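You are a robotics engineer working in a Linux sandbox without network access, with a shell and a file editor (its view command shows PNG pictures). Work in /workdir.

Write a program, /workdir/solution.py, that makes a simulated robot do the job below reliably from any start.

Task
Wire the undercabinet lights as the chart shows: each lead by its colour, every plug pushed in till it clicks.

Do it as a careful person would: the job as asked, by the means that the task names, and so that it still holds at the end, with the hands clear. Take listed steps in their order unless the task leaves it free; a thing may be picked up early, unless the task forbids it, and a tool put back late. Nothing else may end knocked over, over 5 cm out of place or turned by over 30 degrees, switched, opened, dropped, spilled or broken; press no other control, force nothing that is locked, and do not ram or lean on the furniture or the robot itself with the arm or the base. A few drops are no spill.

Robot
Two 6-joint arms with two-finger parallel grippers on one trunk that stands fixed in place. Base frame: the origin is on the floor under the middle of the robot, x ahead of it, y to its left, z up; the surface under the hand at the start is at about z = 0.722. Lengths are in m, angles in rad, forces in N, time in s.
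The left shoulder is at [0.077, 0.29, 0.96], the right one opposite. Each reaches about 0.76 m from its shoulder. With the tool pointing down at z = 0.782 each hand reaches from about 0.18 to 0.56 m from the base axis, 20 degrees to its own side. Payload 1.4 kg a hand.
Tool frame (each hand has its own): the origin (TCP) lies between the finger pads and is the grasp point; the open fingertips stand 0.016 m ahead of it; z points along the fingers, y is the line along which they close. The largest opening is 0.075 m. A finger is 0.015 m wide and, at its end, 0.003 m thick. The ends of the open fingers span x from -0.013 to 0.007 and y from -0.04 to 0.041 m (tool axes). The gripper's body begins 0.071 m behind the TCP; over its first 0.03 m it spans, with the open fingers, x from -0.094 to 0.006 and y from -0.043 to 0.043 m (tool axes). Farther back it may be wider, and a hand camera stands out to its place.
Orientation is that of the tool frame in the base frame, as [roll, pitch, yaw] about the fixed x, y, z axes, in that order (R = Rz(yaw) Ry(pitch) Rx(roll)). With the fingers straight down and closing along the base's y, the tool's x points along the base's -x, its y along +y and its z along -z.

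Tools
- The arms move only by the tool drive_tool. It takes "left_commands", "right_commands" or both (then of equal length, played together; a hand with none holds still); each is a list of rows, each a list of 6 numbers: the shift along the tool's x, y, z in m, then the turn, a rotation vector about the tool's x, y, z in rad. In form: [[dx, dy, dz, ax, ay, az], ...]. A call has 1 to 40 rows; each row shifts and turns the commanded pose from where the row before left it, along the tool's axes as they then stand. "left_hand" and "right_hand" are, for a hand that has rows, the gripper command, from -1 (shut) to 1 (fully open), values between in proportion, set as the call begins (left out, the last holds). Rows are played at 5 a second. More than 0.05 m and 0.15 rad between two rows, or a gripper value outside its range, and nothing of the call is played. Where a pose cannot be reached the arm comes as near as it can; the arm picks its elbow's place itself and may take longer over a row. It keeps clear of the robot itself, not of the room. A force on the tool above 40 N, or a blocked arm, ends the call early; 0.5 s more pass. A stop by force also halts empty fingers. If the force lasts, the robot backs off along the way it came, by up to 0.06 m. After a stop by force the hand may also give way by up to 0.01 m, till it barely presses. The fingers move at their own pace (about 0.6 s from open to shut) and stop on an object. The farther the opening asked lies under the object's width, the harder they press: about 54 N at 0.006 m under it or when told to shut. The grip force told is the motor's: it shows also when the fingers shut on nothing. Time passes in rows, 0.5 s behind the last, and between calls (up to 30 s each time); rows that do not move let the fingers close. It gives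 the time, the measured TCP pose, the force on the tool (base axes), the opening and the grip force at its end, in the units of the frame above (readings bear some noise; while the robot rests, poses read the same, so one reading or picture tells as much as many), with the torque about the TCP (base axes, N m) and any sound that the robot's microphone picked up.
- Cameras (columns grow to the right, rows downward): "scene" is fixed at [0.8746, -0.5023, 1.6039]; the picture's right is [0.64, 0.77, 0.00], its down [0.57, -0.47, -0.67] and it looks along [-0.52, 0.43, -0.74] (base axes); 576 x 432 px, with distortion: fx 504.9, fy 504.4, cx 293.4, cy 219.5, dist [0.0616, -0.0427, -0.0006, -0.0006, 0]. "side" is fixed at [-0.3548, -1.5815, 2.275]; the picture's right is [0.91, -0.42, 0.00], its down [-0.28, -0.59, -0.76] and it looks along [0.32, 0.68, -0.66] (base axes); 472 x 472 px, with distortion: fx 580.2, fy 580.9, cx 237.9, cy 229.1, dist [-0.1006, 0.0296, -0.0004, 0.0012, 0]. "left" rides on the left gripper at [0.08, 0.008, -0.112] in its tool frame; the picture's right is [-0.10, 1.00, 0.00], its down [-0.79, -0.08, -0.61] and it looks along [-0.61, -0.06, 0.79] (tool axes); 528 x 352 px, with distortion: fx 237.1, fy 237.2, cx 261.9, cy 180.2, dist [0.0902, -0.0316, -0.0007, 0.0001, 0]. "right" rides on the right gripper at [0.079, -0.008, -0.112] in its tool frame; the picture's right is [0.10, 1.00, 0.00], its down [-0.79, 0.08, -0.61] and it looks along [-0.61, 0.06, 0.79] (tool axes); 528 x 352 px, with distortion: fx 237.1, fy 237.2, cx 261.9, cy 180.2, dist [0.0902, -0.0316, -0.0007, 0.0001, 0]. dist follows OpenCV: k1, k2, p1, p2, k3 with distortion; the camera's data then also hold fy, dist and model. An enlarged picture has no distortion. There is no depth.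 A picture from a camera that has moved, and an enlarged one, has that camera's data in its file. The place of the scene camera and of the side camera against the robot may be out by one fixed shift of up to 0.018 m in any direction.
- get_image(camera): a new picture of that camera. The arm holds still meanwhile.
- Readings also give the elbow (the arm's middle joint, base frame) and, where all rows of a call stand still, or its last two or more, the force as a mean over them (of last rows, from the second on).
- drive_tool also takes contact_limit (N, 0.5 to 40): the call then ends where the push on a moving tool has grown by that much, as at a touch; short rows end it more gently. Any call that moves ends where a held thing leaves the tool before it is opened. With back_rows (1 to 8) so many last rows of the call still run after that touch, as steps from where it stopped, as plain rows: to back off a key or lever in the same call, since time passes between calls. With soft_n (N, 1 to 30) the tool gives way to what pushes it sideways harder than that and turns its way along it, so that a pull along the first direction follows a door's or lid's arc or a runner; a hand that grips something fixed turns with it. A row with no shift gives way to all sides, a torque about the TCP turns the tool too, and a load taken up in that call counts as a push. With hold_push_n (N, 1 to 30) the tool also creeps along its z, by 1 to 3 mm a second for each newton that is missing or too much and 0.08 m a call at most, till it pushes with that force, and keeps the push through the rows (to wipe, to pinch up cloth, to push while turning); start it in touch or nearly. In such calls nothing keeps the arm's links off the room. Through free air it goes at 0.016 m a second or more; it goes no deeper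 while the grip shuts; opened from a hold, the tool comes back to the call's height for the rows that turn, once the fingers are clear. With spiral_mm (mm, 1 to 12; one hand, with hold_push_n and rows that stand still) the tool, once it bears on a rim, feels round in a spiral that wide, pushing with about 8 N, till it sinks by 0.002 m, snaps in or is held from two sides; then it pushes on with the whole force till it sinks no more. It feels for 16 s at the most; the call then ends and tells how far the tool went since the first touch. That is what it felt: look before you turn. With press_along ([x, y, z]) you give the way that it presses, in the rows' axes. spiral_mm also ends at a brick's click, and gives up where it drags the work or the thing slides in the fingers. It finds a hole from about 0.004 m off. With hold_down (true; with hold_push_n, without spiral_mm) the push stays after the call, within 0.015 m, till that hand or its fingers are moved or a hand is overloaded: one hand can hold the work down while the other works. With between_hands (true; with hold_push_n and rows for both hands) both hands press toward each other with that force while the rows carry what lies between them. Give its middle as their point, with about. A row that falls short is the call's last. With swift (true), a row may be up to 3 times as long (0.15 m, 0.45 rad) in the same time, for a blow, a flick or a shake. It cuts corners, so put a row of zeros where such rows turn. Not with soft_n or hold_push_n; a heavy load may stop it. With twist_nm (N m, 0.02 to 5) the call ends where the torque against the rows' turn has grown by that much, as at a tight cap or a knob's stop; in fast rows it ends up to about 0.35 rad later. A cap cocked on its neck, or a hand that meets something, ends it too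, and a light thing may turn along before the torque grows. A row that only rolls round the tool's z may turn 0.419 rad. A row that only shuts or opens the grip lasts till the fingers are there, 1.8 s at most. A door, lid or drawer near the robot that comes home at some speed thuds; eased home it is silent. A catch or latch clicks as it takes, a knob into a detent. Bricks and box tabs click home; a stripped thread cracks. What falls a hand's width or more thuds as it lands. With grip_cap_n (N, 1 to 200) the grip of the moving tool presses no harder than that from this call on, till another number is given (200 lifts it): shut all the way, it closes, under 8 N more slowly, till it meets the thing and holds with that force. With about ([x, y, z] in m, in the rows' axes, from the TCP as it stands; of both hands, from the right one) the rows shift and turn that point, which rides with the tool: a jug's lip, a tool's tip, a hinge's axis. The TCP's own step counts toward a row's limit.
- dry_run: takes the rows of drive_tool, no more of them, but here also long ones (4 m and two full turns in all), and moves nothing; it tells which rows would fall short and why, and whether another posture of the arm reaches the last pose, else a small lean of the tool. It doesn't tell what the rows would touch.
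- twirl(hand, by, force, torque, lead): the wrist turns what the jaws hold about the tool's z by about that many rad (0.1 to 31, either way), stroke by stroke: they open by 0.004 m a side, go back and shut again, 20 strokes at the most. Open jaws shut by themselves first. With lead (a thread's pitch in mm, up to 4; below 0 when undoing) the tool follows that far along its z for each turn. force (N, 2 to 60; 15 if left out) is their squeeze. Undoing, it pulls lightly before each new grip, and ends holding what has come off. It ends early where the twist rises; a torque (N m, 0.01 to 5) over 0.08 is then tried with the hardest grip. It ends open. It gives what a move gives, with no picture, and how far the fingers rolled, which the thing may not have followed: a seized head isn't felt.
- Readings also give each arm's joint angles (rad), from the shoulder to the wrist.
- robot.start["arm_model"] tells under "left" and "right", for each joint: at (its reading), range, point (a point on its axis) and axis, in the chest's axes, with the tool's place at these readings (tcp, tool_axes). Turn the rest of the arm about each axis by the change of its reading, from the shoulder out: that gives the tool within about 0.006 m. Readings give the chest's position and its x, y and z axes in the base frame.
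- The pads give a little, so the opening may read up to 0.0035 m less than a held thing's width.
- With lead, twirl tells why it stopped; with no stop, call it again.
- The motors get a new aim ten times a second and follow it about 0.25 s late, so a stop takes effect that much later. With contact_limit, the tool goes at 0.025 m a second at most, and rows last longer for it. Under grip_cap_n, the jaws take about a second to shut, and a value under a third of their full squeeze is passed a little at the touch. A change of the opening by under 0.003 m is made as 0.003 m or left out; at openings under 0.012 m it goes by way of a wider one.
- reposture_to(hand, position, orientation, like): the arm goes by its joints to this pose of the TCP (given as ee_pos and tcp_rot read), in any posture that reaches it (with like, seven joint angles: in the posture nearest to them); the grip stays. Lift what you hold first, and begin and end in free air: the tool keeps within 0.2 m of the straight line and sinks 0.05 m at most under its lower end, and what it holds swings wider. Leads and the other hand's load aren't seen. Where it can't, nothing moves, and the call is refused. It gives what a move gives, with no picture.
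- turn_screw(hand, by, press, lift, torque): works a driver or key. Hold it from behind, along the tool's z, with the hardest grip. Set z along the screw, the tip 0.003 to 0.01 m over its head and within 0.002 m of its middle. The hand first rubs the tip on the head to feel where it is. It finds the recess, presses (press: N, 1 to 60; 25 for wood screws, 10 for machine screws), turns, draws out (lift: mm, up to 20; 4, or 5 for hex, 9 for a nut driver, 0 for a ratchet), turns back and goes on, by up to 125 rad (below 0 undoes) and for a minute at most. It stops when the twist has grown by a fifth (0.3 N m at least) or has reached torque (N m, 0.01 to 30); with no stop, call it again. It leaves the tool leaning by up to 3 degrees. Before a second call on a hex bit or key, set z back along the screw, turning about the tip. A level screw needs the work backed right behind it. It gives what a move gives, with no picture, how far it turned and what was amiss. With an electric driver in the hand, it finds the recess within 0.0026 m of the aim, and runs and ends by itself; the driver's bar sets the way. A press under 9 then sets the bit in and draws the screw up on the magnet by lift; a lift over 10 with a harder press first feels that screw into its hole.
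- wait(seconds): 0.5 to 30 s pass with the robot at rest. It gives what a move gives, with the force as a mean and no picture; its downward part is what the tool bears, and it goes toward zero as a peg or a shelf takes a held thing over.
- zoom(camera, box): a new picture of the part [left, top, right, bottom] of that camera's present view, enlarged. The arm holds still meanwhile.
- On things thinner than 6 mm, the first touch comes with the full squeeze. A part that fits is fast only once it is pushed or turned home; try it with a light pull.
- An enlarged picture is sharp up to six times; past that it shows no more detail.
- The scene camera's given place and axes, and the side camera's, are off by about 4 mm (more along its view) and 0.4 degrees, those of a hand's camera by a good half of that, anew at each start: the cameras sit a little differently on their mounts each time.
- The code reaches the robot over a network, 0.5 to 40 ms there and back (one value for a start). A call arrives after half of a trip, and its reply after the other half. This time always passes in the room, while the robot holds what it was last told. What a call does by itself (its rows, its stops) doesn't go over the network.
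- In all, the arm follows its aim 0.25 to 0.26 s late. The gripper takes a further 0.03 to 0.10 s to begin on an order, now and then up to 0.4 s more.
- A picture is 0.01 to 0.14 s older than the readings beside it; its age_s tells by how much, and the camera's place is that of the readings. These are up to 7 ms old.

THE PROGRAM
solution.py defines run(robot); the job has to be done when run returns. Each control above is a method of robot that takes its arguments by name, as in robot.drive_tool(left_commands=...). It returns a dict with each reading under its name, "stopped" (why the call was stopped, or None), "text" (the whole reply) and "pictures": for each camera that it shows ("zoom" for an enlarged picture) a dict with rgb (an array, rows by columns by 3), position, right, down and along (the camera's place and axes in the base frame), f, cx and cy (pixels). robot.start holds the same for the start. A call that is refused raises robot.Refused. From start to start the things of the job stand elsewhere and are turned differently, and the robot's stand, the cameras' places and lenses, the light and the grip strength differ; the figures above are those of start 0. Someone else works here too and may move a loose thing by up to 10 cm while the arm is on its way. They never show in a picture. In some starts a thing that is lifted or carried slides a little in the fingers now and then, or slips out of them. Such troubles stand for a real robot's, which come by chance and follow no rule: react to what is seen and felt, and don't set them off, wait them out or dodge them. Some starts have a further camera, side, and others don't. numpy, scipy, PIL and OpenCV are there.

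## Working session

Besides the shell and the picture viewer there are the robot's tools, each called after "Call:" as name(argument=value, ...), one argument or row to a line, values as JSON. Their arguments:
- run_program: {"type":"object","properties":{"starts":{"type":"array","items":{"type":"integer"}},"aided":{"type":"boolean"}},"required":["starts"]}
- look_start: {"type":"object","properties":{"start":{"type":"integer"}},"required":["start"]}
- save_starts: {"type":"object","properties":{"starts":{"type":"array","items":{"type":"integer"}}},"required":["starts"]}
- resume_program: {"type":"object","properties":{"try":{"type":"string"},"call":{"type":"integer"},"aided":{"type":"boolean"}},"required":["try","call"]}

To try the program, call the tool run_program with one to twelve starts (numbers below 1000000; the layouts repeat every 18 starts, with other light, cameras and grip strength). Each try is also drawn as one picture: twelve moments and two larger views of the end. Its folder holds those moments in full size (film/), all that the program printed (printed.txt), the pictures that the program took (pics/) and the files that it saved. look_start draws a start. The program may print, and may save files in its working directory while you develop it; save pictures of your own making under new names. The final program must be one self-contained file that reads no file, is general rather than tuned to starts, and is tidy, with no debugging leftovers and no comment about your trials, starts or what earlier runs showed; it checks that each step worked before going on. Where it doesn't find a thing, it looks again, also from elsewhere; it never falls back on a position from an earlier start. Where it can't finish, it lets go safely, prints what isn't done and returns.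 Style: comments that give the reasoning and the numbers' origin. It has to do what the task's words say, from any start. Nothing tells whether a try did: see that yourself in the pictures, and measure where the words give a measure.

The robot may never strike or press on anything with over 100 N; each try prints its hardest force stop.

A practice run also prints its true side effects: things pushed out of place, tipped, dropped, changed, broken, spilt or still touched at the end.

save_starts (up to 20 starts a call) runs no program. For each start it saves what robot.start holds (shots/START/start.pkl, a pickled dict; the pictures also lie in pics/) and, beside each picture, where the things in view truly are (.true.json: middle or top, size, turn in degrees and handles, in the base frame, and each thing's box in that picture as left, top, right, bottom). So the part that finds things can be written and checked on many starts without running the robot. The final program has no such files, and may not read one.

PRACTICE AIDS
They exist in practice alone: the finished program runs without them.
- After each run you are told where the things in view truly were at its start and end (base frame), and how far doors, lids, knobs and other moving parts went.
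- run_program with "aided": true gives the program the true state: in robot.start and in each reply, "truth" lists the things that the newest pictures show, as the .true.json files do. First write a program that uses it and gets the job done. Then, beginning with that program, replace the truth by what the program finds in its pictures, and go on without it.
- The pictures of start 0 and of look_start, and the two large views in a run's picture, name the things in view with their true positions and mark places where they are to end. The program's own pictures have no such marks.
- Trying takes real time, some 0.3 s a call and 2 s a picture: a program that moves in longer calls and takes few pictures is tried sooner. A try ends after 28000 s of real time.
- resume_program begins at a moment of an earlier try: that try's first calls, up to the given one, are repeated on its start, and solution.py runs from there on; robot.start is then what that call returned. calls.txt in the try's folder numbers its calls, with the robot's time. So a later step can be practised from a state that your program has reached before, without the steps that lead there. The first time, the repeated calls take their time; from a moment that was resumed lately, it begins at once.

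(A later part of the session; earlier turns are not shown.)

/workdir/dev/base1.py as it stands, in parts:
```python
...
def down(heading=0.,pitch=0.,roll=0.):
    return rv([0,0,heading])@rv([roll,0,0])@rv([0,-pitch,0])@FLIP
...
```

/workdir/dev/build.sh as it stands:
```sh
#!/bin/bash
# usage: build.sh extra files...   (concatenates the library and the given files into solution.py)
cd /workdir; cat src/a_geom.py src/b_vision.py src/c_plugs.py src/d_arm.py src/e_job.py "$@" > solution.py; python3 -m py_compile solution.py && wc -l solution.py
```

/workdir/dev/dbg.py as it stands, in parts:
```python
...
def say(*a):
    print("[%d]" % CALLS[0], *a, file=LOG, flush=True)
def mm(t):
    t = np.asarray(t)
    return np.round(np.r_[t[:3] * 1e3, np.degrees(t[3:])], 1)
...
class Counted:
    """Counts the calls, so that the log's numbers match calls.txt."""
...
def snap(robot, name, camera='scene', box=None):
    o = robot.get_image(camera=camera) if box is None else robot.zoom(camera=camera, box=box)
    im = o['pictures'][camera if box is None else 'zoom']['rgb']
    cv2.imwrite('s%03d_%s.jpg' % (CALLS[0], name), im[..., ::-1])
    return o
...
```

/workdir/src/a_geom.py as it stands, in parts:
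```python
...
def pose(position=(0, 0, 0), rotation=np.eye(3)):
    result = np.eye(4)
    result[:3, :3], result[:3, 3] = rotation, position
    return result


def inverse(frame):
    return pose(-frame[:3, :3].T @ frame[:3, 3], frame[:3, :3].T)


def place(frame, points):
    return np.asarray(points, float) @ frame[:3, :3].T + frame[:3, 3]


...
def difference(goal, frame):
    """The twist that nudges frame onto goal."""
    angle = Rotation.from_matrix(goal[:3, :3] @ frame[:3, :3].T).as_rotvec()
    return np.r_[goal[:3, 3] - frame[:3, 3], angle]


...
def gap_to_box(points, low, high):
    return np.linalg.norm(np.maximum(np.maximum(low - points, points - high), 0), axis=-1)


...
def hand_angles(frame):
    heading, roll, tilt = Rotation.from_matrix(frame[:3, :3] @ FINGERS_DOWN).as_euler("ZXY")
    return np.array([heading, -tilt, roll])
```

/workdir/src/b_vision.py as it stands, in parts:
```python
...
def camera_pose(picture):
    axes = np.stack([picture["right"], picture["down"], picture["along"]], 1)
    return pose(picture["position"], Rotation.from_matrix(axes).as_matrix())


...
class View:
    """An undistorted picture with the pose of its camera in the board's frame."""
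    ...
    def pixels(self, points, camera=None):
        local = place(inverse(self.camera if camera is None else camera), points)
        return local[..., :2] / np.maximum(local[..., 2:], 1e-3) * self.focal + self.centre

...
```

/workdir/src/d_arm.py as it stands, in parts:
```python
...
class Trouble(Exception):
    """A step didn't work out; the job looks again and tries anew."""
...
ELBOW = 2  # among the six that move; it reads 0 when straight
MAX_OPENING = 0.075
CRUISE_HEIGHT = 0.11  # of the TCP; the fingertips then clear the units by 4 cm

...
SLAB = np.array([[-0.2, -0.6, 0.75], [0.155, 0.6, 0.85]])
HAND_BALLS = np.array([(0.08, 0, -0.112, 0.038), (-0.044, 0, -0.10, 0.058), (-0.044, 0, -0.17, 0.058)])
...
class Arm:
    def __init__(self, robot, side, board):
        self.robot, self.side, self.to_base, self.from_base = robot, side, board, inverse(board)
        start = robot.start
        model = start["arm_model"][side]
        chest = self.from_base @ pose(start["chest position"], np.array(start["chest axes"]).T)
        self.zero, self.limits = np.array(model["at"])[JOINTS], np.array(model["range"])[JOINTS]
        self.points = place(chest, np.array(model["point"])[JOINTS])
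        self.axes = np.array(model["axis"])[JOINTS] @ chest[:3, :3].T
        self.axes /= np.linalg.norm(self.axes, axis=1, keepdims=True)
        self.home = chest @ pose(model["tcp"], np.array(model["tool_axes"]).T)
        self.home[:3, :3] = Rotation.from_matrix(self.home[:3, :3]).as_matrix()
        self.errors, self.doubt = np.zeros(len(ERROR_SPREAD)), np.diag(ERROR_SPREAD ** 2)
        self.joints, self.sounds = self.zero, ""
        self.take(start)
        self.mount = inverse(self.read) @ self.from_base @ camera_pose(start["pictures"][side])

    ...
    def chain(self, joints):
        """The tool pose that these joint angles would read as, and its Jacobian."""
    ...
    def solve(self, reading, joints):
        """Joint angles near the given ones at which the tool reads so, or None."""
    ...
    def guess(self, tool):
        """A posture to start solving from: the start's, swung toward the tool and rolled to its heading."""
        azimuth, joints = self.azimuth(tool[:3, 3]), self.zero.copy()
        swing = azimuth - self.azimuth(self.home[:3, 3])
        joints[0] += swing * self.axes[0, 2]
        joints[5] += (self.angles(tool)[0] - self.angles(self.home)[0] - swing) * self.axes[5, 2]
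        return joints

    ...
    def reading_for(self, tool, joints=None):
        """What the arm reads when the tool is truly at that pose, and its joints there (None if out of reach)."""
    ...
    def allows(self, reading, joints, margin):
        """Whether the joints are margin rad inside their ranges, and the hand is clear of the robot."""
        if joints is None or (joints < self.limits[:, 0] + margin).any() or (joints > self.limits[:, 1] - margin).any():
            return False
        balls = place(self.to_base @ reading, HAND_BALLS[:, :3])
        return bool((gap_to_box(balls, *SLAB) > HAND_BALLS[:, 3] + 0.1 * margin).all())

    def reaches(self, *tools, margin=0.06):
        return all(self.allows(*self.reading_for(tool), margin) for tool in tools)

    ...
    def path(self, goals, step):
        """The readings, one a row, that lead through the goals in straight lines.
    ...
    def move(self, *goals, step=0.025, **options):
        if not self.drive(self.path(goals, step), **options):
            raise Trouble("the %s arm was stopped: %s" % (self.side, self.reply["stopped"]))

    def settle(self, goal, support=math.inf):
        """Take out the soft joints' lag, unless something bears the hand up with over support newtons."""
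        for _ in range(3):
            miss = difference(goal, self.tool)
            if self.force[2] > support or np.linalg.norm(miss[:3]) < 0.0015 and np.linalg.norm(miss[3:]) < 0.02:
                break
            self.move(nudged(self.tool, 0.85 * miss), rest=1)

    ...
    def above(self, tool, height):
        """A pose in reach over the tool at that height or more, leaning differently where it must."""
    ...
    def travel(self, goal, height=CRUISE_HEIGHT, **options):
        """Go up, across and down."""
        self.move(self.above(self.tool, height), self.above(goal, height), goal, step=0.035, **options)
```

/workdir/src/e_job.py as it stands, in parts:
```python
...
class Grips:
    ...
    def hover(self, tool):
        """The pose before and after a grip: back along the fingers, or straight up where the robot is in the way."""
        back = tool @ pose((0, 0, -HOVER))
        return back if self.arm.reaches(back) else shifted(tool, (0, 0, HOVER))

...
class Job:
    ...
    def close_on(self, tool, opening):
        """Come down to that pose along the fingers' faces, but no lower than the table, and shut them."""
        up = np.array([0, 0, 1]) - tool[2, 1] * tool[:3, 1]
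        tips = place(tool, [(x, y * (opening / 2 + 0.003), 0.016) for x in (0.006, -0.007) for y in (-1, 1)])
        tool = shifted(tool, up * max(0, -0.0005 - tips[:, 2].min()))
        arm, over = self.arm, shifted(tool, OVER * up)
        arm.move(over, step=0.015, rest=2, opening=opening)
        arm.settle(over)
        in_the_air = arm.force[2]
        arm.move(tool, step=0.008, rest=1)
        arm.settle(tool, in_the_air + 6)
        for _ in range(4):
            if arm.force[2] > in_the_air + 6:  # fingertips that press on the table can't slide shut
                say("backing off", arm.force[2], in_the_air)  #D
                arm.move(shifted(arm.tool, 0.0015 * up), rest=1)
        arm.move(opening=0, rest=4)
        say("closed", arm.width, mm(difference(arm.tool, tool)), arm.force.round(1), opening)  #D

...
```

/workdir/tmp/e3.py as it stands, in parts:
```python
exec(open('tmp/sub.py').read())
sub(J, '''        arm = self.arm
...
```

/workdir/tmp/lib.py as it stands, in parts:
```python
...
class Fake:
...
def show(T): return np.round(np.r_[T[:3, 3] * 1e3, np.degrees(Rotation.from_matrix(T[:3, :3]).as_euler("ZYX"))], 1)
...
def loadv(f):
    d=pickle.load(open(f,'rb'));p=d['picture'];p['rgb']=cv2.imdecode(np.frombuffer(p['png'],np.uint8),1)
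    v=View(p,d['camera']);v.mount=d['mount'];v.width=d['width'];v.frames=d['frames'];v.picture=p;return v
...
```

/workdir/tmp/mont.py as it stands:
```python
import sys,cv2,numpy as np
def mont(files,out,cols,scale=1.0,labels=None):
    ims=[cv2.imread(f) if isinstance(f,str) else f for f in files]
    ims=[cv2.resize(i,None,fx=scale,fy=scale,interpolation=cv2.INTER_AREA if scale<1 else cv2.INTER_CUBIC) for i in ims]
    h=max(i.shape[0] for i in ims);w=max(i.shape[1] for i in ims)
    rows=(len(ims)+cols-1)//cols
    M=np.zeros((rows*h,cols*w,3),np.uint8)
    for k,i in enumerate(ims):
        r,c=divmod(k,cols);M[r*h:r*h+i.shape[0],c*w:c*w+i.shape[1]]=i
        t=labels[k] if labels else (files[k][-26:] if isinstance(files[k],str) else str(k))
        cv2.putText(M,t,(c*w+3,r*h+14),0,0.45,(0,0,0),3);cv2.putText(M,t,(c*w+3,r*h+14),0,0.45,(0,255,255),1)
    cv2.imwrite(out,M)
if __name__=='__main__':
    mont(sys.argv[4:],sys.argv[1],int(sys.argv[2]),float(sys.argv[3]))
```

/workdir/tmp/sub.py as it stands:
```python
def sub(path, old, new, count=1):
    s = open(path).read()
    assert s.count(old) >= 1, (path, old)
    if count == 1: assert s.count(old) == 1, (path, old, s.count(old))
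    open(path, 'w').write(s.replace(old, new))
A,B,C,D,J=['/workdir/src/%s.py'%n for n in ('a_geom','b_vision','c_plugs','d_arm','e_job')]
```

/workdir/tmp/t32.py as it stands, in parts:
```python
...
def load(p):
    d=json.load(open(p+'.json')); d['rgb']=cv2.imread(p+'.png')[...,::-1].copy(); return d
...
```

```bash
cd /workdir && sed -n 208,220p runs/031_start50/calls.txt | cut -c1-700; echo; sed -n 423,452p runs/031_start51/calls.txt | cut -c1-400; ls runs/031_start50 | head -30; grep "^\[21[0-9]\]" runs/031_start50/log.txt | cut -c1-200;  grep "^\[4[234][0-9]\]" runs/031_start51/log.txt | cut -c1-200
```

```text
208 272.0 s zoom
209 272.1 s zoom
210 275.4 s drive_tool
211 275.4 s get_image
212 275.5 s zoom
213 278.9 s drive_tool
214 278.9 s zoom
215 280.1 s drive_tool
216 280.1 s get_image
217 281.5 s drive_tool
218 282.8 s drive_tool
219 285.4 s drive_tool
220 285.4 s get_image

423 552.6 s drive_tool
424 552.7 s get_image
425 552.8 s zoom
426 557.8 s drive_tool
427 557.8 s zoom
428 559.9 s drive_tool
429 560.9 s drive_tool
430 561.8 s drive_tool
431 562.8 s drive_tool
432 564.0 s drive_tool
433 564.1 s get_image
434 565.4 s drive_tool
435 566.8 s drive_tool
436 571.6 s drive_tool
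437 571.6 s get_image
438 571.7 s zoom
439 571.8 s zoom
440 572.0 s zoom
441 575.3 s drive_tool
442 575.3 s get_image
443 575.4 s zoom
444 579.9 s drive_tool
445 579.9 s zoom
446 582.0 s drive_tool
447 583.0 s drive_tool
448 583.9 s drive_tool
449 585.2 s drive_tool
450 585.2 s get_image
451 586.5 s drive_tool
452 587.9 s drive_tool
calls.txt
film
film.png
log.txt
pics
printed.txt
s034_hang.jpg
s152_hang.jpg
s216_trouble.jpg
s293_hang.jpg
s415_hang.jpg
s536_end.jpg
solution.py
v020_survey.jpg
v020_survey.pkl
v023_survey.jpg
v023_survey.pkl
v024_spot.jpg
v024_spot.pkl
v025_spot.jpg
v025_spot.pkl
v027_spot.jpg
v027_spot.pkl
v044_survey.jpg
v044_survey.pkl
v045_spot.jpg
v045_spot.pkl
v046_spot.jpg
v046_spot.pkl
v049_survey.jpg
[211] learn 361 0.7 3.4 [-0.3  0.2  0.   0.1 -0.1  0.1]
[212] SURVEY red [-98.2 251.5   7.1  28.2  -0.5  -1.5] truth [-7. 61. 36. 90. 89.] [-92. 244.   7. 118.  90.]
[214] spot red [-98.2 251.5  28.2] [-100.   250.6    7.2   28.5   -0.9    1.2] 130 0.88
[214] edge roll 0.02 0.0
[215] STOPPED stops so far: 1, the hardest at 69 N / stopped in row 3 (left hand): the force on the tool passed its limit at 69 N (the readings are from after the stop) (hand on the robot's body); the
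[215] TROUBLE the left arm was stopped: stopped in row 3 (left hand): the force on the tool passed its limit at 69 N (the readings are from after the stop) (hand on the robot's body); the commanded po
[421] spot yellow [-128. -130.   90.] [-128.3 -129.1    8.7   91.3   -1.7   13.7] 130 0.86
[422] spot yellow [ -92. -320.   30.] [ -91.8 -319.1    7.8   29.5   -0.     8. ] 117 0.91
[424] learn 441 0.85 3.5 [-0.1  0.2 -0.3  0.1 -0.1 -0.1]
[425] SURVEY yellow [-128.3 -129.1    8.7   91.3   -1.7   13.7] [ -91.8 -319.1    7.8   29.5   -0.     8. ] truth [ -93. -336.    7.  120.   90.] [-136. -147.   10. -179.   90.]
[427] spot yellow [-128.3 -129.1   91.3] [-130.1 -128.8    9.7   90.5   -0.2   48. ] 132 0.94
[427] edge roll -0.73 -0.5
[432] STOPPED stops so far: 1, the hardest at 63 N / stopped in row 3 (right hand): the force on the tool passed its limit at 63 N (the readings are from after the stop); the commanded pose is now the
[432] TROUBLE the right arm was stopped: stopped in row 3 (right hand): the force on the tool passed its limit at 63 N (the readings are from after the stop); the commanded pose is now the measured on
[437] learn 458 0.79 3.1 [ 0.1  0.4  0.3 -0.  -0.   0.2]
[439] spot yellow [-128. -130.   90.] [-128.5 -129.2    9.9   90.3    1.   -48. ] 125 0.98
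[440] spot yellow [ -92. -320.   30.] [ -91.8 -319.     7.7   29.5    0.1    7.4] 117 0.91
[442] learn 432 0.86 3.4 [ 0.   0.2 -0.2  0.1 -0.1 -0.1]
[443] SURVEY yellow [-128.5 -129.2    9.9   90.3    1.   -48. ] [ -91.8 -319.     7.7   29.5    0.1    7.4] truth [ -93. -336.    7.  120.   90.] [-136. -147.   10. -179.   90.]
[445] spot yellow [-128.5 -129.2   90.3] [-130.6 -128.9    9.7   90.7   -0.2   47.9] 136 0.97
[445] edge roll -0.73 -0.5
[449] STOPPED stops so far: 2, the hardest at 63 N / stopped in row 3 (right hand): the force on the tool passed its limit at 47 N (the readings are from after the stop); the commanded pose is now the
[449] TROUBLE the right arm was stopped: stopped in row 3 (right hand): the force on the tool passed its limit at 47 N (the readings are from after the stop); the commanded pose is now the measured on
```

```bash
cd /workdir && ls runs/031_start50/s2* runs/031_start51/s4* runs/031_start51/v4[23]*; cat dev/resume.py; cat tmp/lib.py
```

```text
runs/031_start50/s216_trouble.jpg
runs/031_start50/s293_hang.jpg
runs/031_start51/s410_hang.jpg
runs/031_start51/s433_trouble.jpg
runs/031_start51/s450_trouble.jpg
runs/031_start51/v420_survey.jpg
runs/031_start51/v420_survey.pkl
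runs/031_start51/v421_spot.jpg
runs/031_start51/v421_spot.pkl
runs/031_start51/v422_spot.jpg
runs/031_start51/v422_spot.pkl
runs/031_start51/v425_survey.jpg
runs/031_start51/v425_survey.pkl
runs/031_start51/v427_spot.jpg
runs/031_start51/v427_spot.pkl
runs/031_start51/v438_survey.jpg
runs/031_start51/v438_survey.pkl
runs/031_start51/v439_spot.jpg
runs/031_start51/v439_spot.pkl

def resumed(robot, number, side, seated=()):
    now = robot.start
    robot = Counted(robot)
    robot.start = pickle.load(open("/workdir/shots/%d/start.pkl" % number, "rb"))
    job = Job(robot)
    for arm in job.arms.values():
        arm.take(now)
    job.seated = {socket: 18 for socket in seated}
    job.use(side)
    return robot, job
import pickle,time,sys,glob
say=keep=lambda *a,**k:None
for f in ('a_geom','b_vision','c_plugs','d_arm'): exec(open(f'/workdir/src/{f}.py').read())
np.set_printoptions(precision=4,suppress=True,linewidth=200)
class Fake:
    def __init__(s,n): s.start=pickle.load(open(f'/workdir/shots/{n}/start.pkl','rb'))
def show(T): return np.round(np.r_[T[:3, 3] * 1e3, np.degrees(Rotation.from_matrix(T[:3, :3]).as_euler("ZYX"))], 1)
def mm(t): return np.round(np.r_[t[:3] * 1e3, np.degrees(t[3:])], 1)
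def loadv(f):
    d=pickle.load(open(f,'rb'));p=d['picture'];p['rgb']=cv2.imdecode(np.frombuffer(p['png'],np.uint8),1)
    v=View(p,d['camera']);v.mount=d['mount'];v.width=d['width'];v.frames=d['frames'];v.picture=p;return v
def over(v,f,c,k=3,half=(75,95)):
    tint = np.maximum(v.rgb @ np.float32(OPPONENTS[c]), 0) / (v.rgb.max(2) + 15) * 3
    dark = -np.sqrt(v.rgb.max(2) + 8) / 3
    o=plug_outline(v,f);found,e,ac=find_edges(v,plug_channels(v,c),o,f,2.5);px=v.pixels(place(f,o[:,:3]))
    c0=v.pixels(f[:3,3]).astype(int);x0,y0=max(0,c0[0]-half[0]),max(0,c0[1]-half[1])
    im=cv2.resize(v.rgb[y0:y0+2*half[1],x0:x0+2*half[0],::-1].clip(0,255)*1.2,None,fx=k,fy=k,interpolation=cv2.INTER_CUBIC).clip(0,255).astype(np.uint8).copy()
    for p,q,fo in zip(px,e,found):
        cv2.circle(im,tuple(((p-[x0,y0]+.5)*k-.5).round().astype(int).tolist()),1,(255,0,255),-1)
        if fo: cv2.circle(im,tuple(((q-[x0,y0]+.5)*k-.5).round().astype(int).tolist()),1,(255,255,0),-1)
    return im
sys.path.insert(0,'/workdir/tmp');from mont import mont
```

```bash
cd /workdir && python3 tmp/mont.py tmp/m.png 3 1 runs/031_start50/s216_trouble.jpg runs/031_start51/s433_trouble.jpg runs/031_start51/s450_trouble.jpg; ls runs/031_start50/pics | sed -n 1,10p; cat runs/031_start50/printed.txt | head -20; cat dev/peek.py
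```

```text
000_left.json
000_left.png
000_right.json
000_right.png
000_scene.json
000_scene.png
000_side.json
000_side.png
004_left.json
004_left.png
Trying anew: the left arm was stopped: stopped in row 3 (left hand): the force on the tool passed its limit at 69 N (the readings are from after the stop) (hand on the robot's body); the commanded pose is now the measured one
All eight plugs are in.

def run(robot):
    robot = Counted(robot)
    o = robot.wait(seconds=0.5)
    side = "left" if abs(o["left_contact_force"][2]) > abs(o["right_contact_force"][2]) else "right"
    print(o["text"])
    tcp = np.array(o[side + "_ee_pos"])
    for cam in ("scene", "side"):
        try:
            p = robot.get_image(camera=cam)["pictures"][cam]
        except Exception as e:
            print(cam, e); continue
        u, v = View(p, camera_pose(p)).pixels(tcp + [0.03, 0, 0.04])
        h = 60 if cam == "scene" else 40
        snap(robot, cam, cam, [int(u - h * 4 / 3), int(v - h), int(u + h * 4 / 3), int(v + h)])
    snap(robot, "hand", side)
```

View /workdir/tmp/m.png

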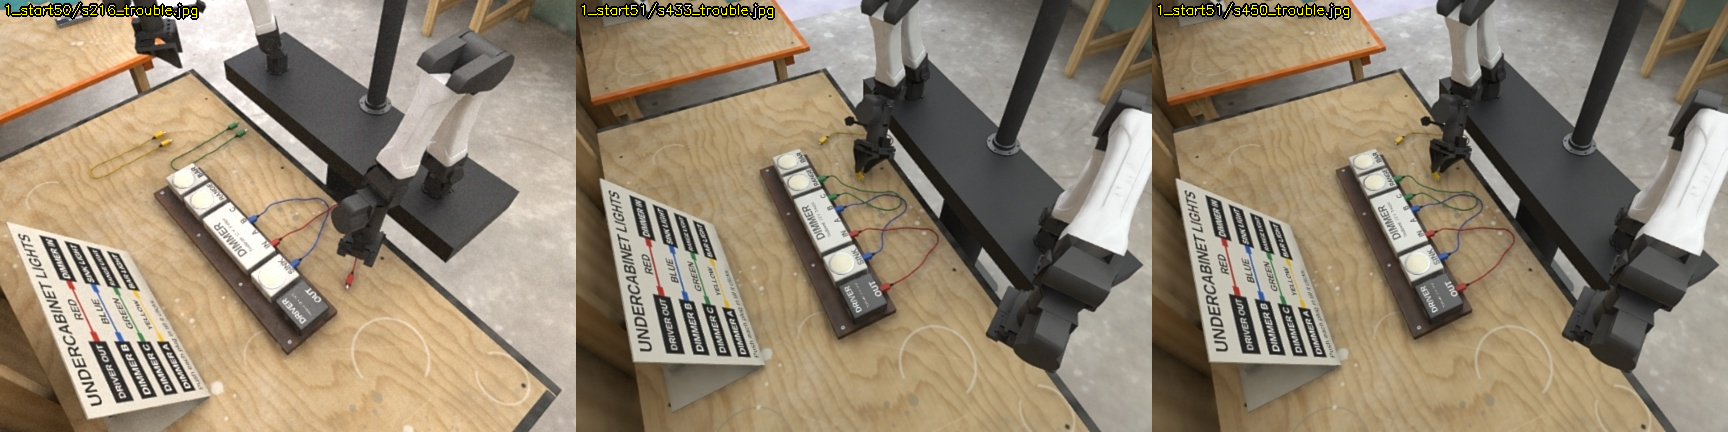

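```bash
cd /workdir && head -c 1500 runs/031_start50/log.txt | head -5; cat > tmp/t1.py <<'EOF'
exec(open('tmp/lib.py').read())
import json,os
v=loadv('runs/031_start50/v214_spot.pkl')
print('given cam', show(camera_pose(v.picture)))
print('true cam (board)', show(v.camera), 'mount', show(v.mount))
tool=v.camera@inverse(v.mount)
print('tool board', tool[:3,3], hand_angles(tool))
print(sorted(os.listdir('runs/031_start50/pics'))[200:230])
EOF
python3 tmp/t1.py; ls runs/031_start50/pics | grep "^2[012]"
```

```text
[0] board [423.   60.5 722.    0.    0.    0. ]
[7] mount [ 2.   1.7 -3.7  0.   0.   0. ]
[9] learn 494 0.86 62.9 [-6.1  5.  -0.1 -0.5 -1.7  0.2]
[11] learn 183 0.72 9.8 [-0.9  0.8  0.   0.2 -0.3 -0. ]
[13] learn 263 0.92 5.5 [-1.   1.  -0.6 -0.1 -0.1  0.1]
given cam [181.7 242.9 857.8 110.6  -3.7 122.2]
true cam (board) [-255.   188.8  136.4  110.9   -3.   120.1] mount [  81.1    8.8 -116.    95.5   -0.   -37.8]
tool board [-0.1447  0.2341  0.0597] [0.4536 0.3887 0.0159]
['319_right.json', '319_right.png', '320_zoom.json', '320_zoom.png', '321_zoom.json', '321_zoom.png', '323_zoom.json', '323_zoom.png', '330_scene.json', '330_scene.png', '339_right.json', '339_right.png', '340_zoom.json', '340_zoom.png', '341_zoom.json', '341_zoom.png', '342_zoom.json', '342_zoom.png', '345_right.json', '345_right.png', '346_zoom.json', '346_zoom.png', '348_zoom.json', '348_zoom.png', '364_right.json', '364_right.png', '365_zoom.json', '365_zoom.png', '369_right.json', '369_right.png']
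211_left.json
211_left.png
212_zoom.json
212_zoom.png
216_left.json
216_left.png
222_left.json
222_left.png
```

Call:
save_starts(
  starts=[50,51],
)

```text
shots/50: start.pkl, pics/000_scene.true.json, pics/000_right.true.json, pics/000_left.true.json, pics/000_side.true.json
shots/51: start.pkl, pics/000_scene.true.json, pics/000_right.true.json, pics/000_left.true.json, pics/000_side.true.json
```

```bash
cd /workdir && cat > tmp/t1.py <<'EOF'
exec(open('tmp/lib.py').read())
import os
for f in sorted(glob.glob('runs/031_start50/v*.pkl')):
    n=int(os.path.basename(f)[1:4])
    if 130<n<235:
        v=loadv(f); tool=v.camera@inverse(v.mount)
        print(os.path.basename(f), (tool[:3,3]*1e3).round(), hand_angles(tool).round(2), 'cam read', (np.array(v.picture['position'])*1e3).round())
EOF
python3 tmp/t1.py; grep "^\[2[012][0-9]\]" runs/031_start50/log.txt | cut -c1-200
```

```text
v132_check.pkl [-71. 147. 111.] [0.01 0.1  0.02] cam read [273. 206. 941.]
v135_survey.pkl [-165.  142.  279.] [-0.  0.  0.] cam read [ 189.  204. 1119.]
v138_survey.pkl [-133.  449.  281.] [ 0.02 -0.   -0.  ] cam read [ 223.  507. 1119.]
v139_spot.pkl [-133.  449.  281.] [ 0.02 -0.   -0.  ] cam read [ 223.  507. 1119.]
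v140_spot.pkl [-133.  449.  281.] [ 0.02 -0.   -0.  ] cam read [ 223.  507. 1119.]
v142_spot.pkl [-103.  468.   65.] [ 0.21 -0.23 -0.01] cam read [280. 518. 919.]
v162_survey.pkl [-166.  137.  281.] [ 0.02 -0.01 -0.01] cam read [ 189.  199. 1121.]
v163_spot.pkl [-166.  137.  281.] [ 0.02 -0.01 -0.01] cam read [ 189.  199. 1121.]
v164_spot.pkl [-166.  137.  281.] [ 0.02 -0.01 -0.01] cam read [ 189.  199. 1121.]
v167_survey.pkl [-127.  451.  283.] [-0.    0.01  0.01] cam read [ 228.  509. 1120.]
v169_spot.pkl [-122.   41.   76.] [-0.94  0.07 -0.01] cam read [269. 172. 908.]
v182_held.pkl [-53.  68.  47.] [0.   0.45 0.01] cam read [261. 131. 837.]
v205_check.pkl [-72.  70. 112.] [0.01 0.1  0.01] cam read [273. 131. 942.]
v208_survey.pkl [-162.  138.  280.] [ 0.01 -0.    0.  ] cam read [ 193.  199. 1120.]
v209_spot.pkl [-162.  138.  280.] [ 0.01 -0.    0.  ] cam read [ 193.  199. 1120.]
v212_survey.pkl [-130.  450.  280.] [0. 0. 0.] cam read [ 226.  508. 1118.]
v214_spot.pkl [-145.  234.   60.] [0.45 0.39 0.02] cam read [182. 243. 858.]
v221_survey.pkl [-162.  140.  280.] [0.02 0.01 0.01] cam read [ 192.  199. 1119.]
v222_spot.pkl [-162.  140.  280.] [0.02 0.01 0.01] cam read [ 192.  199. 1119.]
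v225_survey.pkl [-128.  447.  280.] [-0.  0.  0.] cam read [ 228.  506. 1118.]
v227_spot.pkl [-133.  236.   61.] [ 0.47  0.43 -0.  ] cam read [191. 243. 854.]
[200] learn 260 0.74 7.8 [-0.2 -0.4  0.   0.   0.  -0.1]
[200] SEATED DIMMER IN [-13.6  -0.3  -0.9   0.4   0.3  -0.8] [-2.9  1.   1.4] 
[204] learn 364 0.85 3.0 [-0.3 -0.6 -0.2  0.1  0.  -0.1]
[205] INSPECT DIMMER IN [ 0.6  0.2  0.1  5.6 -0.8  0.5] 0.7 hole 0.0 truth [-7. 61. 36. 90. 89.] [-92. 244.   7. 118.  90.]
[207] learn 460 0.79 3.0 [ 0.5  0.1  0.2  0.  -0.1 -0. ]
[209] spot red [-98. 252.  30.] [-98.2 251.5   7.1  28.2  -0.5  -1.5] 123 0.88
[211] learn 361 0.7 3.4 [-0.3  0.2  0.   0.1 -0.1  0.1]
[212] SURVEY red [-98.2 251.5   7.1  28.2  -0.5  -1.5] truth [-7. 61. 36. 90. 89.] [-92. 244.   7. 118.  90.]
[214] spot red [-98.2 251.5  28.2] [-100.   250.6    7.2   28.5   -0.9    1.2] 130 0.88
[214] edge roll 0.02 0.0
[215] STOPPED stops so far: 1, the hardest at 69 N / stopped in row 3 (left hand): the force on the tool passed its limit at 69 N (the readings are from after the stop) (hand on the robot's body); the
[215] TROUBLE the left arm was stopped: stopped in row 3 (left hand): the force on the tool passed its limit at 69 N (the readings are from after the stop) (hand on the robot's body); the commanded po
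[220] learn 492 0.82 3.1 [ 0.6  0.8  0.1  0.1 -0.1  0.3]
[222] spot red [-98. 252.  30.] [-98.1 251.6   7.   28.4   0.   -1.3] 124 0.89
[224] learn 356 0.68 3.4 [-0.4  0.   0.1  0.  -0.1  0.1]
[225] SURVEY red [-98.1 251.6   7.   28.4   0.   -1.3] truth [-7. 61. 36. 90. 89.] [-92. 244.   7. 118.  90.]
[227] spot red [-98.1 251.6  28.4] [-100.2  250.4    7.2   28.5   -0.8    1.2] 131 0.88
[227] edge roll 0.02 0.0
```

```bash
cd /workdir && cat > dev/peek2.py <<'EOF'

def run(robot):
    print(robot.start["text"])
    robot = Counted(robot)
    o = robot.wait(seconds=0.5)
    side = "right"
    tcp = np.array(o[side + "_ee_pos"])
    for cam in ("scene", "side"):
        try:
            p = robot.get_image(camera=cam)["pictures"][cam]
        except Exception as e:
            print(cam, e); continue
        u, v = View(p, camera_pose(p)).pixels(tcp + [0.0, 0, 0.04])
        h = 50 if cam == "scene" else 36
        snap(robot, cam, cam, [int(u - h * 4 / 3), int(v - h), int(u + h * 4 / 3), int(v + h)])
    snap(robot, "hand", side, [132, 120, 396, 296])
EOF
dev/build.sh dev/dbg.py dev/peek2.py
```

```text
1723 solution.py
```

Call:
resume_program(
  try="031_start51",
  call=431,
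  aided=true,
)

```text
start 51: the program ran to its end; ended at 564 s after 6 calls; force stops 0; side effects: none; picture: runs/033_start51/film.png
truly, at the start (base frame, m): red lead middle [0.534, 0.393, 0.725]; red plug middle [0.405, 0.419, 0.729], turned -92.0 degrees; red plug middle [0.404, 0.377, 0.729], turned -92.0 degrees; blue lead middle [0.427, 0.263, 0.725]; blue plug middle [0.321, 0.238, 0.729], turned -100.0 degrees; blue plug middle [0.314, 0.197, 0.729], turned -100.0 degrees; green lead middle [0.47, -0.363, 0.725]; green plug middle [0.351, -0.305, 0.729], turned -74.0 degrees; green plug middle [0.363, -0.345, 0.729], turned -74.0 degrees; yellow lead middle [0.378, -0.381, 0.725]; yellow plug middle [0.246, -0.361, 0.729], turned -64.0 degrees; yellow plug middle [0.265, -0.398, 0.729], turned -64.0 degrees
truly, at the end (base frame, m): red lead middle [0.294, 0.102, 0.737]; red plug middle [0.416, 0.022, 0.758], turned 90.0 degrees; red plug middle [0.416, 0.193, 0.758], turned 90.0 degrees; blue lead middle [0.307, -0.018, 0.734]; blue plug middle [0.416, -0.07, 0.758], turned 90.0 degrees; blue plug middle [0.416, 0.098, 0.758], turned 90.0 degrees; green lead middle [0.315, -0.095, 0.739]; green plug middle [0.416, -0.192, 0.758], turned 90.0 degrees; green plug middle [0.416, -0.116, 0.758], turned 90.0 degrees; yellow lead middle [0.22, -0.297, 0.726]; yellow plug middle [0.338, -0.368, 0.729], turned 120.0 degrees; yellow plug middle [0.301, -0.177, 0.732], turned -179.0 degrees
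time_s: 562.8
left_ee_pos: [0.2597, 0.4339, 0.9297]
left_tcp_rot: [3.11, -0.023, -2.636]
left_contact_force: [-1.1, 0.4, 0.0]
left_wrist_torque: [0.02, 0.03, 0.02]
left_width: 0.0602
left_gripper_force: 0.0
left_joint angles: [-0.56, 0.087, 0.0, 1.941, 1.134, 1.604, -0.054]
left_elbow: [0.096, 0.3228, 1.2229]
right_ee_pos: [0.2815, -0.183, 0.7638]
right_tcp_rot: [-2.578, 0.45, -1.335]
right_contact_force: [-1.0, -0.8, 1.8]
right_wrist_torque: [0.0, 0.0, 0.06]
right_width: 0.0269
right_gripper_force: 0.1
right_joint angles: [0.494, 0.227, 0.0, 3.023, -0.782, 1.349, -1.103]
right_elbow: [0.13, -0.2619, 1.2171]
right joints allow a turn about the tool's z of: [0.873, -0.175]
chest position: [0.0, -0.0, 0.9601]
chest axes: [[1.0, 0.0, 0.0], [0.0, 1.0, 0.0], [0.0, 0.0, 1.0]]
```

Call:
resume_program(
  try="031_start51",
  call=432,
  aided=true,
)

```text
start 51: the program ran to its end; ended at 565 s after 6 calls; force stops 1, the hardest at 63 N; side effects: none; picture: runs/034_start51/film.png
truly, at the start (base frame, m): red lead middle [0.534, 0.393, 0.725]; red plug middle [0.405, 0.419, 0.729], turned -92.0 degrees; red plug middle [0.404, 0.377, 0.729], turned -92.0 degrees; blue lead middle [0.427, 0.263, 0.725]; blue plug middle [0.321, 0.238, 0.729], turned -100.0 degrees; blue plug middle [0.314, 0.197, 0.729], turned -100.0 degrees; green lead middle [0.47, -0.363, 0.725]; green plug middle [0.351, -0.305, 0.729], turned -74.0 degrees; green plug middle [0.363, -0.345, 0.729], turned -74.0 degrees; yellow lead middle [0.378, -0.381, 0.725]; yellow plug middle [0.246, -0.361, 0.729], turned -64.0 degrees; yellow plug middle [0.265, -0.398, 0.729], turned -64.0 degrees
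truly, at the end (base frame, m): red lead middle [0.294, 0.102, 0.737]; red plug middle [0.416, 0.022, 0.758], turned 90.0 degrees; red plug middle [0.416, 0.193, 0.758], turned 90.0 degrees; blue lead middle [0.307, -0.018, 0.734]; blue plug middle [0.416, -0.07, 0.758], turned 90.0 degrees; blue plug middle [0.416, 0.098, 0.758], turned 90.0 degrees; green lead middle [0.315, -0.095, 0.739]; green plug middle [0.416, -0.192, 0.758], turned 90.0 degrees; green plug middle [0.416, -0.116, 0.758], turned 90.0 degrees; yellow lead middle [0.22, -0.297, 0.726]; yellow plug middle [0.338, -0.368, 0.729], turned 120.0 degrees; yellow plug middle [0.301, -0.177, 0.732], turned -179.0 degrees
time_s: 564.0
left_ee_pos: [0.2598, 0.4341, 0.9296]
left_tcp_rot: [3.11, -0.021, -2.636]
left_contact_force: [-0.8, 0.6, 0.3]
left_wrist_torque: [0.01, 0.03, 0.0]
left_width: 0.0602
left_gripper_force: 0.0
left_joint angles: [-0.56, 0.086, 0.0, 1.941, 1.134, 1.604, -0.054]
left_elbow: [0.096, 0.3228, 1.2229]
right_ee_pos: [0.283, -0.186, 0.7501]
right_tcp_rot: [-2.607, 0.445, -1.358]
right_contact_force: [-6.0, -1.9, 13.6]
right_wrist_torque: [-0.18, 0.32, 0.0]
right_width: 0.0269
right_gripper_force: 0.1
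right_joint angles: [0.478, 0.335, 0.0, 3.002, -0.841, 1.344, -1.107]
right_elbow: [0.155, -0.2509, 1.2091]
right joints allow a turn about the tool's z of: [1.047, -0.349]
chest position: [-0.0002, -0.0, 0.9601]
chest axes: [[1.0, 0.0, 0.0002], [0.0, 1.0, 0.0], [-0.0002, 0.0, 1.0]]
stops so far: 1, the hardest at 63 N
stopped in row 3 (right hand): the force on the tool passed its limit at 63 N (the readings are from after the stop); the commanded pose is now the measured one
```

```bash
cd /workdir && ls runs/034_start51 && python3 tmp/mont.py tmp/m.png 3 1 runs/034_start51/s*_scene.jpg runs/034_start51/s*_side.jpg runs/034_start51/s*_hand.jpg; python3 -c "
import pickle,numpy as np
s=pickle.load(open('shots/51/start.pkl','rb'));m=s['arm_model']['right']
for k in m: print(k,np.round(m[k],3).tolist())"
```

```text
calls.txt
film
film.png
log.txt
pics
printed.txt
s003_scene.jpg
s005_side.jpg
s006_hand.jpg
solution.py
at [0.485, 0.177, 0.0, 1.674, 1.284, 1.564, 0.479]
range [[-2.583, 3.019], [-1.536, 2.059], [0.0, 0.0], [0.035, 3.054], [-1.536, 1.536], [0.035, 3.107], [-2.059, 2.059]]
point [[0.06, -0.3, -0.041], [0.078, -0.291, 0.0], [0.078, -0.291, 0.0], [0.119, -0.269, 0.26], [0.342, -0.152, 0.25], [0.377, -0.133, 0.176], [0.342, -0.151, 0.141]]
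axis [[0.0, 0.0, 1.0], [-0.466, 0.885, 0.0], [0.0, 0.0, 0.0], [-0.466, 0.885, 0.0], [-0.466, 0.885, 0.0], [-0.885, -0.466, -0.007], [0.003, 0.009, -1.0]]Traceback (most recent call last):
  File "<string>", line 4, in <module>
    for k in m: print(k,np.round(m[k],3).tolist())
                        ~~~~~~~~^^^^^^^^
    return _wrapfunc(a, 'round', decimals=decimals, out=out)
    return _wrapit(obj, method, *args, **kwds)
    result = getattr(arr, method)(*args, **kwds)
numpy._core._exceptions._UFuncOutputCastingError: Cannot cast ufunc 'multiply' output from dtype('float64') to dtype('bool') with casting rule 'same_kind'
```

View /workdir/tmp/m.png

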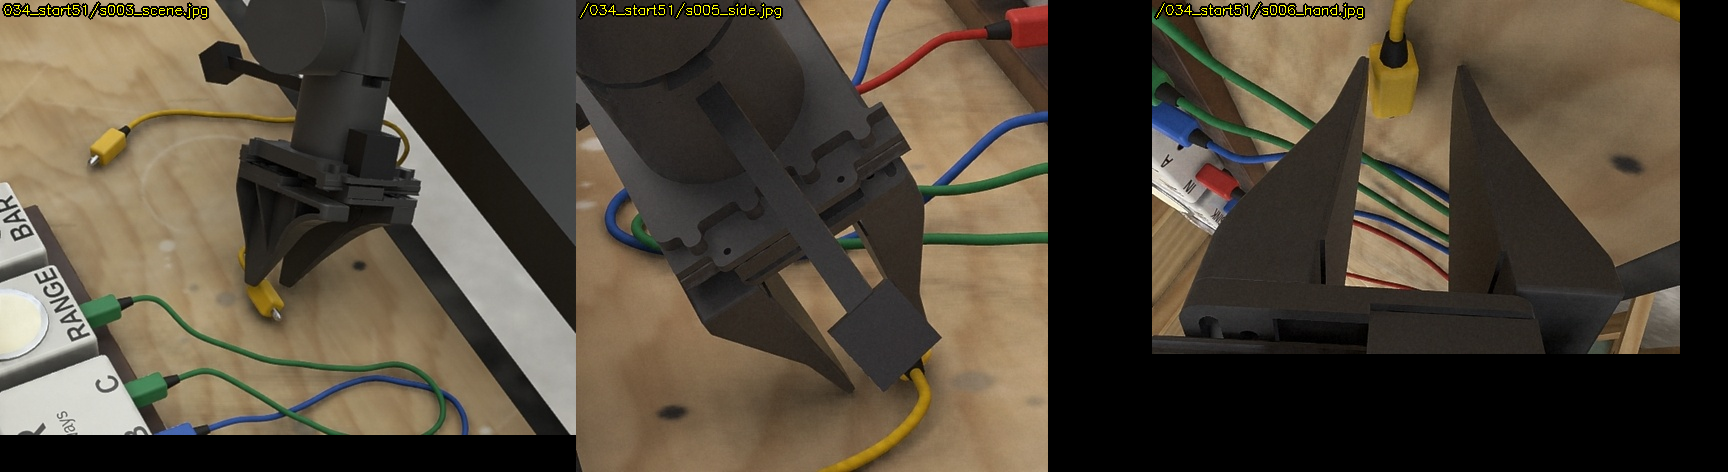

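```bash
cd /workdir && cat > tmp/t2.py <<'EOF'
exec(open('tmp/lib.py').read())
import os
r=Fake(51)
arms={s:Arm(r,s,np.eye(4)) for s in ('left','right')}
a=arms['right']
for e in (2.0,2.4,2.6,2.7,2.8,2.9,3.0,3.02):
    j=np.array([0.494,0.227,e,-0.782,1.349,-1.103]);T,Jm=a.chain(j)
    W=np.linalg.inv(Jm.T)[:3]
    print(e,'N per Nm of joint', np.linalg.norm(W,axis=0).round(1))
out=[]
for d in sorted(glob.glob('runs/031_start*'))+sorted(glob.glob('runs/028_start*')):
    for f in sorted(glob.glob(d+'/v*_spot.pkl')+glob.glob(d+'/v*_cord.pkl')):
        p=pickle.load(open(f,'rb'));tool=p['camera']@inverse(p['mount'])
        if tool[2,3]>0.15: continue
        read=camera_pose(p['picture'])@inverse(p['mount'])
        side='left' if p['mount'][1,3]>0 else 'right'
        A=arms[side];j=A.solve(read,A.guess(read))
        if j is None: continue
        balls=place(read,HAND_BALLS[:,:3]);room=(gap_to_box(balls,*SLAB)-HAND_BALLS[:,3])
        out.append((j[2],room.min(),room.argmin(),f))
print(len(out))
for o in sorted(out,key=lambda o:-o[0])[:15]: print(round(o[0],2),round(o[1],3),o[2],o[3])
print()
for o in sorted(out,key=lambda o:o[1])[:25]: print(round(o[0],2),round(o[1],3),o[2],o[3])
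EOF
python3 tmp/t2.py
```

```text
2.0 N per Nm of joint [2.6 3.9 5.  4.  2.6 0.3]
2.4 N per Nm of joint [3.1 4.6 4.4 4.8 3.  0.9]
2.6 N per Nm of joint [3.6 5.4 4.2 5.7 3.2 1.7]
2.7 N per Nm of joint [4.  6.  4.1 6.3 3.3 2.2]
2.8 N per Nm of joint [4.4 6.9 4.1 7.3 3.5 2.8]
2.9 N per Nm of joint [5.1 8.2 4.  8.6 3.6 3.7]
3.0 N per Nm of joint [ 6.  10.2  4.  10.8  3.9  4.7]
3.02 N per Nm of joint [ 6.3 10.7  4.  11.3  3.9  5. ]
301
2.7 0.051 1 runs/031_start51/v462_cord.pkl
2.7 0.023 0 runs/031_start51/v526_spot.pkl
2.68 0.011 0 runs/028_start10/v094_spot.pkl
2.64 -0.005 0 runs/031_start50/v214_spot.pkl
2.64 0.004 0 runs/031_start50/v227_spot.pkl
2.62 0.012 0 runs/028_start14/v266_spot.pkl
2.62 0.029 0 runs/028_start10/v207_spot.pkl
2.61 0.013 0 runs/031_start48/v342_spot.pkl
2.61 0.016 0 runs/031_start52/v349_spot.pkl
2.6 0.015 0 runs/028_start12/v350_spot.pkl
2.59 0.016 0 runs/028_start2/v206_spot.pkl
2.57 0.007 0 runs/031_start48/v206_spot.pkl
2.57 0.016 0 runs/031_start47/v213_spot.pkl
2.57 0.022 0 runs/028_start7/v349_spot.pkl
2.57 0.022 0 runs/031_start39/v202_spot.pkl

2.64 -0.005 0 runs/031_start50/v214_spot.pkl
2.52 0.001 0 runs/031_start47/v343_spot.pkl
2.64 0.004 0 runs/031_start50/v227_spot.pkl
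2.57 0.007 0 runs/031_start48/v206_spot.pkl
2.55 0.008 0 runs/028_start13/v206_spot.pkl
2.49 0.008 0 runs/031_start48/v093_spot.pkl
2.42 0.009 0 runs/031_start51/v099_spot.pkl
2.55 0.011 0 runs/031_start36/v340_spot.pkl
2.68 0.011 0 runs/028_start10/v094_spot.pkl
2.62 0.012 0 runs/028_start14/v266_spot.pkl
2.48 0.013 0 runs/031_start47/v345_spot.pkl
2.61 0.013 0 runs/031_start48/v342_spot.pkl
2.49 0.015 0 runs/031_start52/v215_spot.pkl
2.6 0.015 0 runs/028_start12/v350_spot.pkl
2.29 0.015 0 runs/031_start39/v338_spot.pkl
2.61 0.016 0 runs/031_start52/v349_spot.pkl
2.56 0.016 0 runs/031_start51/v357_spot.pkl
2.59 0.016 0 runs/028_start2/v206_spot.pkl
2.57 0.016 0 runs/031_start47/v213_spot.pkl
2.4 0.016 0 runs/028_start10/v338_spot.pkl
2.48 0.018 0 runs/028_start11/v415_spot.pkl
2.5 0.022 0 runs/028_start8/v223_spot.pkl
2.57 0.022 0 runs/028_start7/v349_spot.pkl
2.57 0.022 0 runs/031_start39/v202_spot.pkl
2.7 0.023 0 runs/031_start51/v526_spot.pkl
```

```bash
cd /workdir && cat > tmp/e4.py <<'EOF'
exec(open('tmp/sub.py').read())
sub(D, '''        balls = place(self.to_base @ reading, HAND_BALLS[:, :3])
        return bool((gap_to_box(balls, *SLAB) > HAND_BALLS[:, 3] + 0.1 * margin).all())
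''', '''        return self.room(reading) > margin / 6

    def room(self, reading):
        """How far the hand keeps from the robot's shoulder slab."""
        balls = place(self.to_base @ reading, HAND_BALLS[:, :3])
        return (gap_to_box(balls, *SLAB) - HAND_BALLS[:, 3]).min()

    def cramped(self, tool):
        """Whether a soft wrist, which trails a long move by up to 2 cm, might touch the robot at that pose."""
        return self.room(self.reading_for(tool)[0]) < 0.025
''')
sub(D, '''        self.points = place(chest''', '''        self.limits[ELBOW, 1] = MOST_FOLDED
        self.points = place(chest''')
sub(D, '''MAX_OPENING = 0.075
''', '''MOST_FOLDED = 2.85  # beyond this the wrist comes so near the shoulder that the joints swing wide for a small step
MAX_OPENING = 0.075
''')
sub(D, '''        """Go up, across and down."""
        self.move(self.above(self.tool, height), self.above(goal, height), goal, step=0.035, **options)
''', '''        """Go up, across and down. Close by the robot, take out the lag before going down."""
        up, over = self.above(self.tool, height), self.above(goal, height)
        if self.cramped(goal):
            self.move(up, over, step=0.035, **options)
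            self.settle(over)
            self.move(goal, step=0.012)
        else:
            self.move(up, over, goal, step=0.035, **options)
''')
sub(J, '''        return back if self.arm.reaches(back) else shifted''', '''        return back if self.arm.reaches(back) and not self.arm.cramped(back) else shifted''')
sub(J, '''        arm.settle(over)
        in_the_air''', '''        arm.settle(over)
        if math.dist(arm.tool[:3, 3], over[:3, 3]) > 0.006:  # a finger would come down on the plug
            raise Trouble("the %s hand doesn't get to where it is sent" % arm.side)
        say("over", mm(difference(arm.tool, over)), "room", round(arm.room(arm.read), 3), "elbow", arm.joints[ELBOW])  #D
        in_the_air''')
EOF
python3 tmp/e4.py && dev/build.sh dev/dbg.py; grep -h "CAME\|TROUBLE\|BY CORD\|backing\|MISSED\|learn failed\|thud" runs/031_*/log.txt | cut -c1-160 | sort | uniq -c | head -40; grep -c "closed" runs/031_*/log.txt; grep -h INSPECT runs/031_*/log.txt | sed 's/.*INSPECT [A-Z ]*\[ *//' | awk '{print $1}' | sort -n | uniq -c
```

```text
1726 solution.py
      1 [215] TROUBLE the left arm was stopped: stopped in row 3 (left hand): the force on the tool passed its limit at 69 N (the readings are from after the stop) (han
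      1 [289] backing off 6.6 -3.4
      1 [290] backing off 3.9 -3.4
      1 [298] backing off 7.7 1.4
      1 [299] backing off 7.5 1.4
      1 [300] backing off 10.2 -1.0
      1 [301] backing off 9.9 -1.0
      1 [306] backing off 8.9 1.7
      1 [307] backing off 8.6 1.7
      1 [315] backing off 10.3 -5.1
      1 [316] backing off 4.3 -5.1
      1 [317] backing off 2.2 -5.1
      1 [317] backing off 3.6 -3.2
      1 [327] learn failed 57 0.11
      1 [330] learn failed 24 0.05
      1 [355] learn failed 37 0.07
      1 [360] backing off 2.1 -4.6
      1 [399] backing off 3.4 -3.4
      1 [408] backing off 2.8 -3.5
      1 [432] TROUBLE the right arm was stopped: stopped in row 3 (right hand): the force on the tool passed its limit at 63 N (the readings are from after the stop); t
      1 [449] TROUBLE the right arm was stopped: stopped in row 3 (right hand): the force on the tool passed its limit at 47 N (the readings are from after the stop); t
      1 [460] BY CORD [-128.4 -129.2    8.9   91.1   -2.1   14.5]
      1 [464] backing off 4.1 -2.2
      1 [55] backing off 8.1 0.5
      1 [55] backing off 9.2 1.3
runs/031_start36/log.txt:12
runs/031_start39/log.txt:12
runs/031_start40/log.txt:12
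runs/031_start42/log.txt:13
runs/031_start43/log.txt:12
runs/031_start45/log.txt:12
runs/031_start47/log.txt:12
runs/031_start48/log.txt:12
runs/031_start50/log.txt:12
runs/031_start51/log.txt:13
runs/031_start52/log.txt:12
runs/031_start53/log.txt:14
      1 -7.3
      1 -4.4
      1 -1.7
      1 -1.3
      1 -0.5
      1 -0.1
      1 0.
      5 0.1
      7 0.2
     21 0.3
     18 0.4
     28 0.5
     31 0.6
     31 0.7
     19 0.8
     13 0.9
      9 1.
      2 1.1
      1 1.3
      1 1.5
      1 2.1
      1 2.5
```

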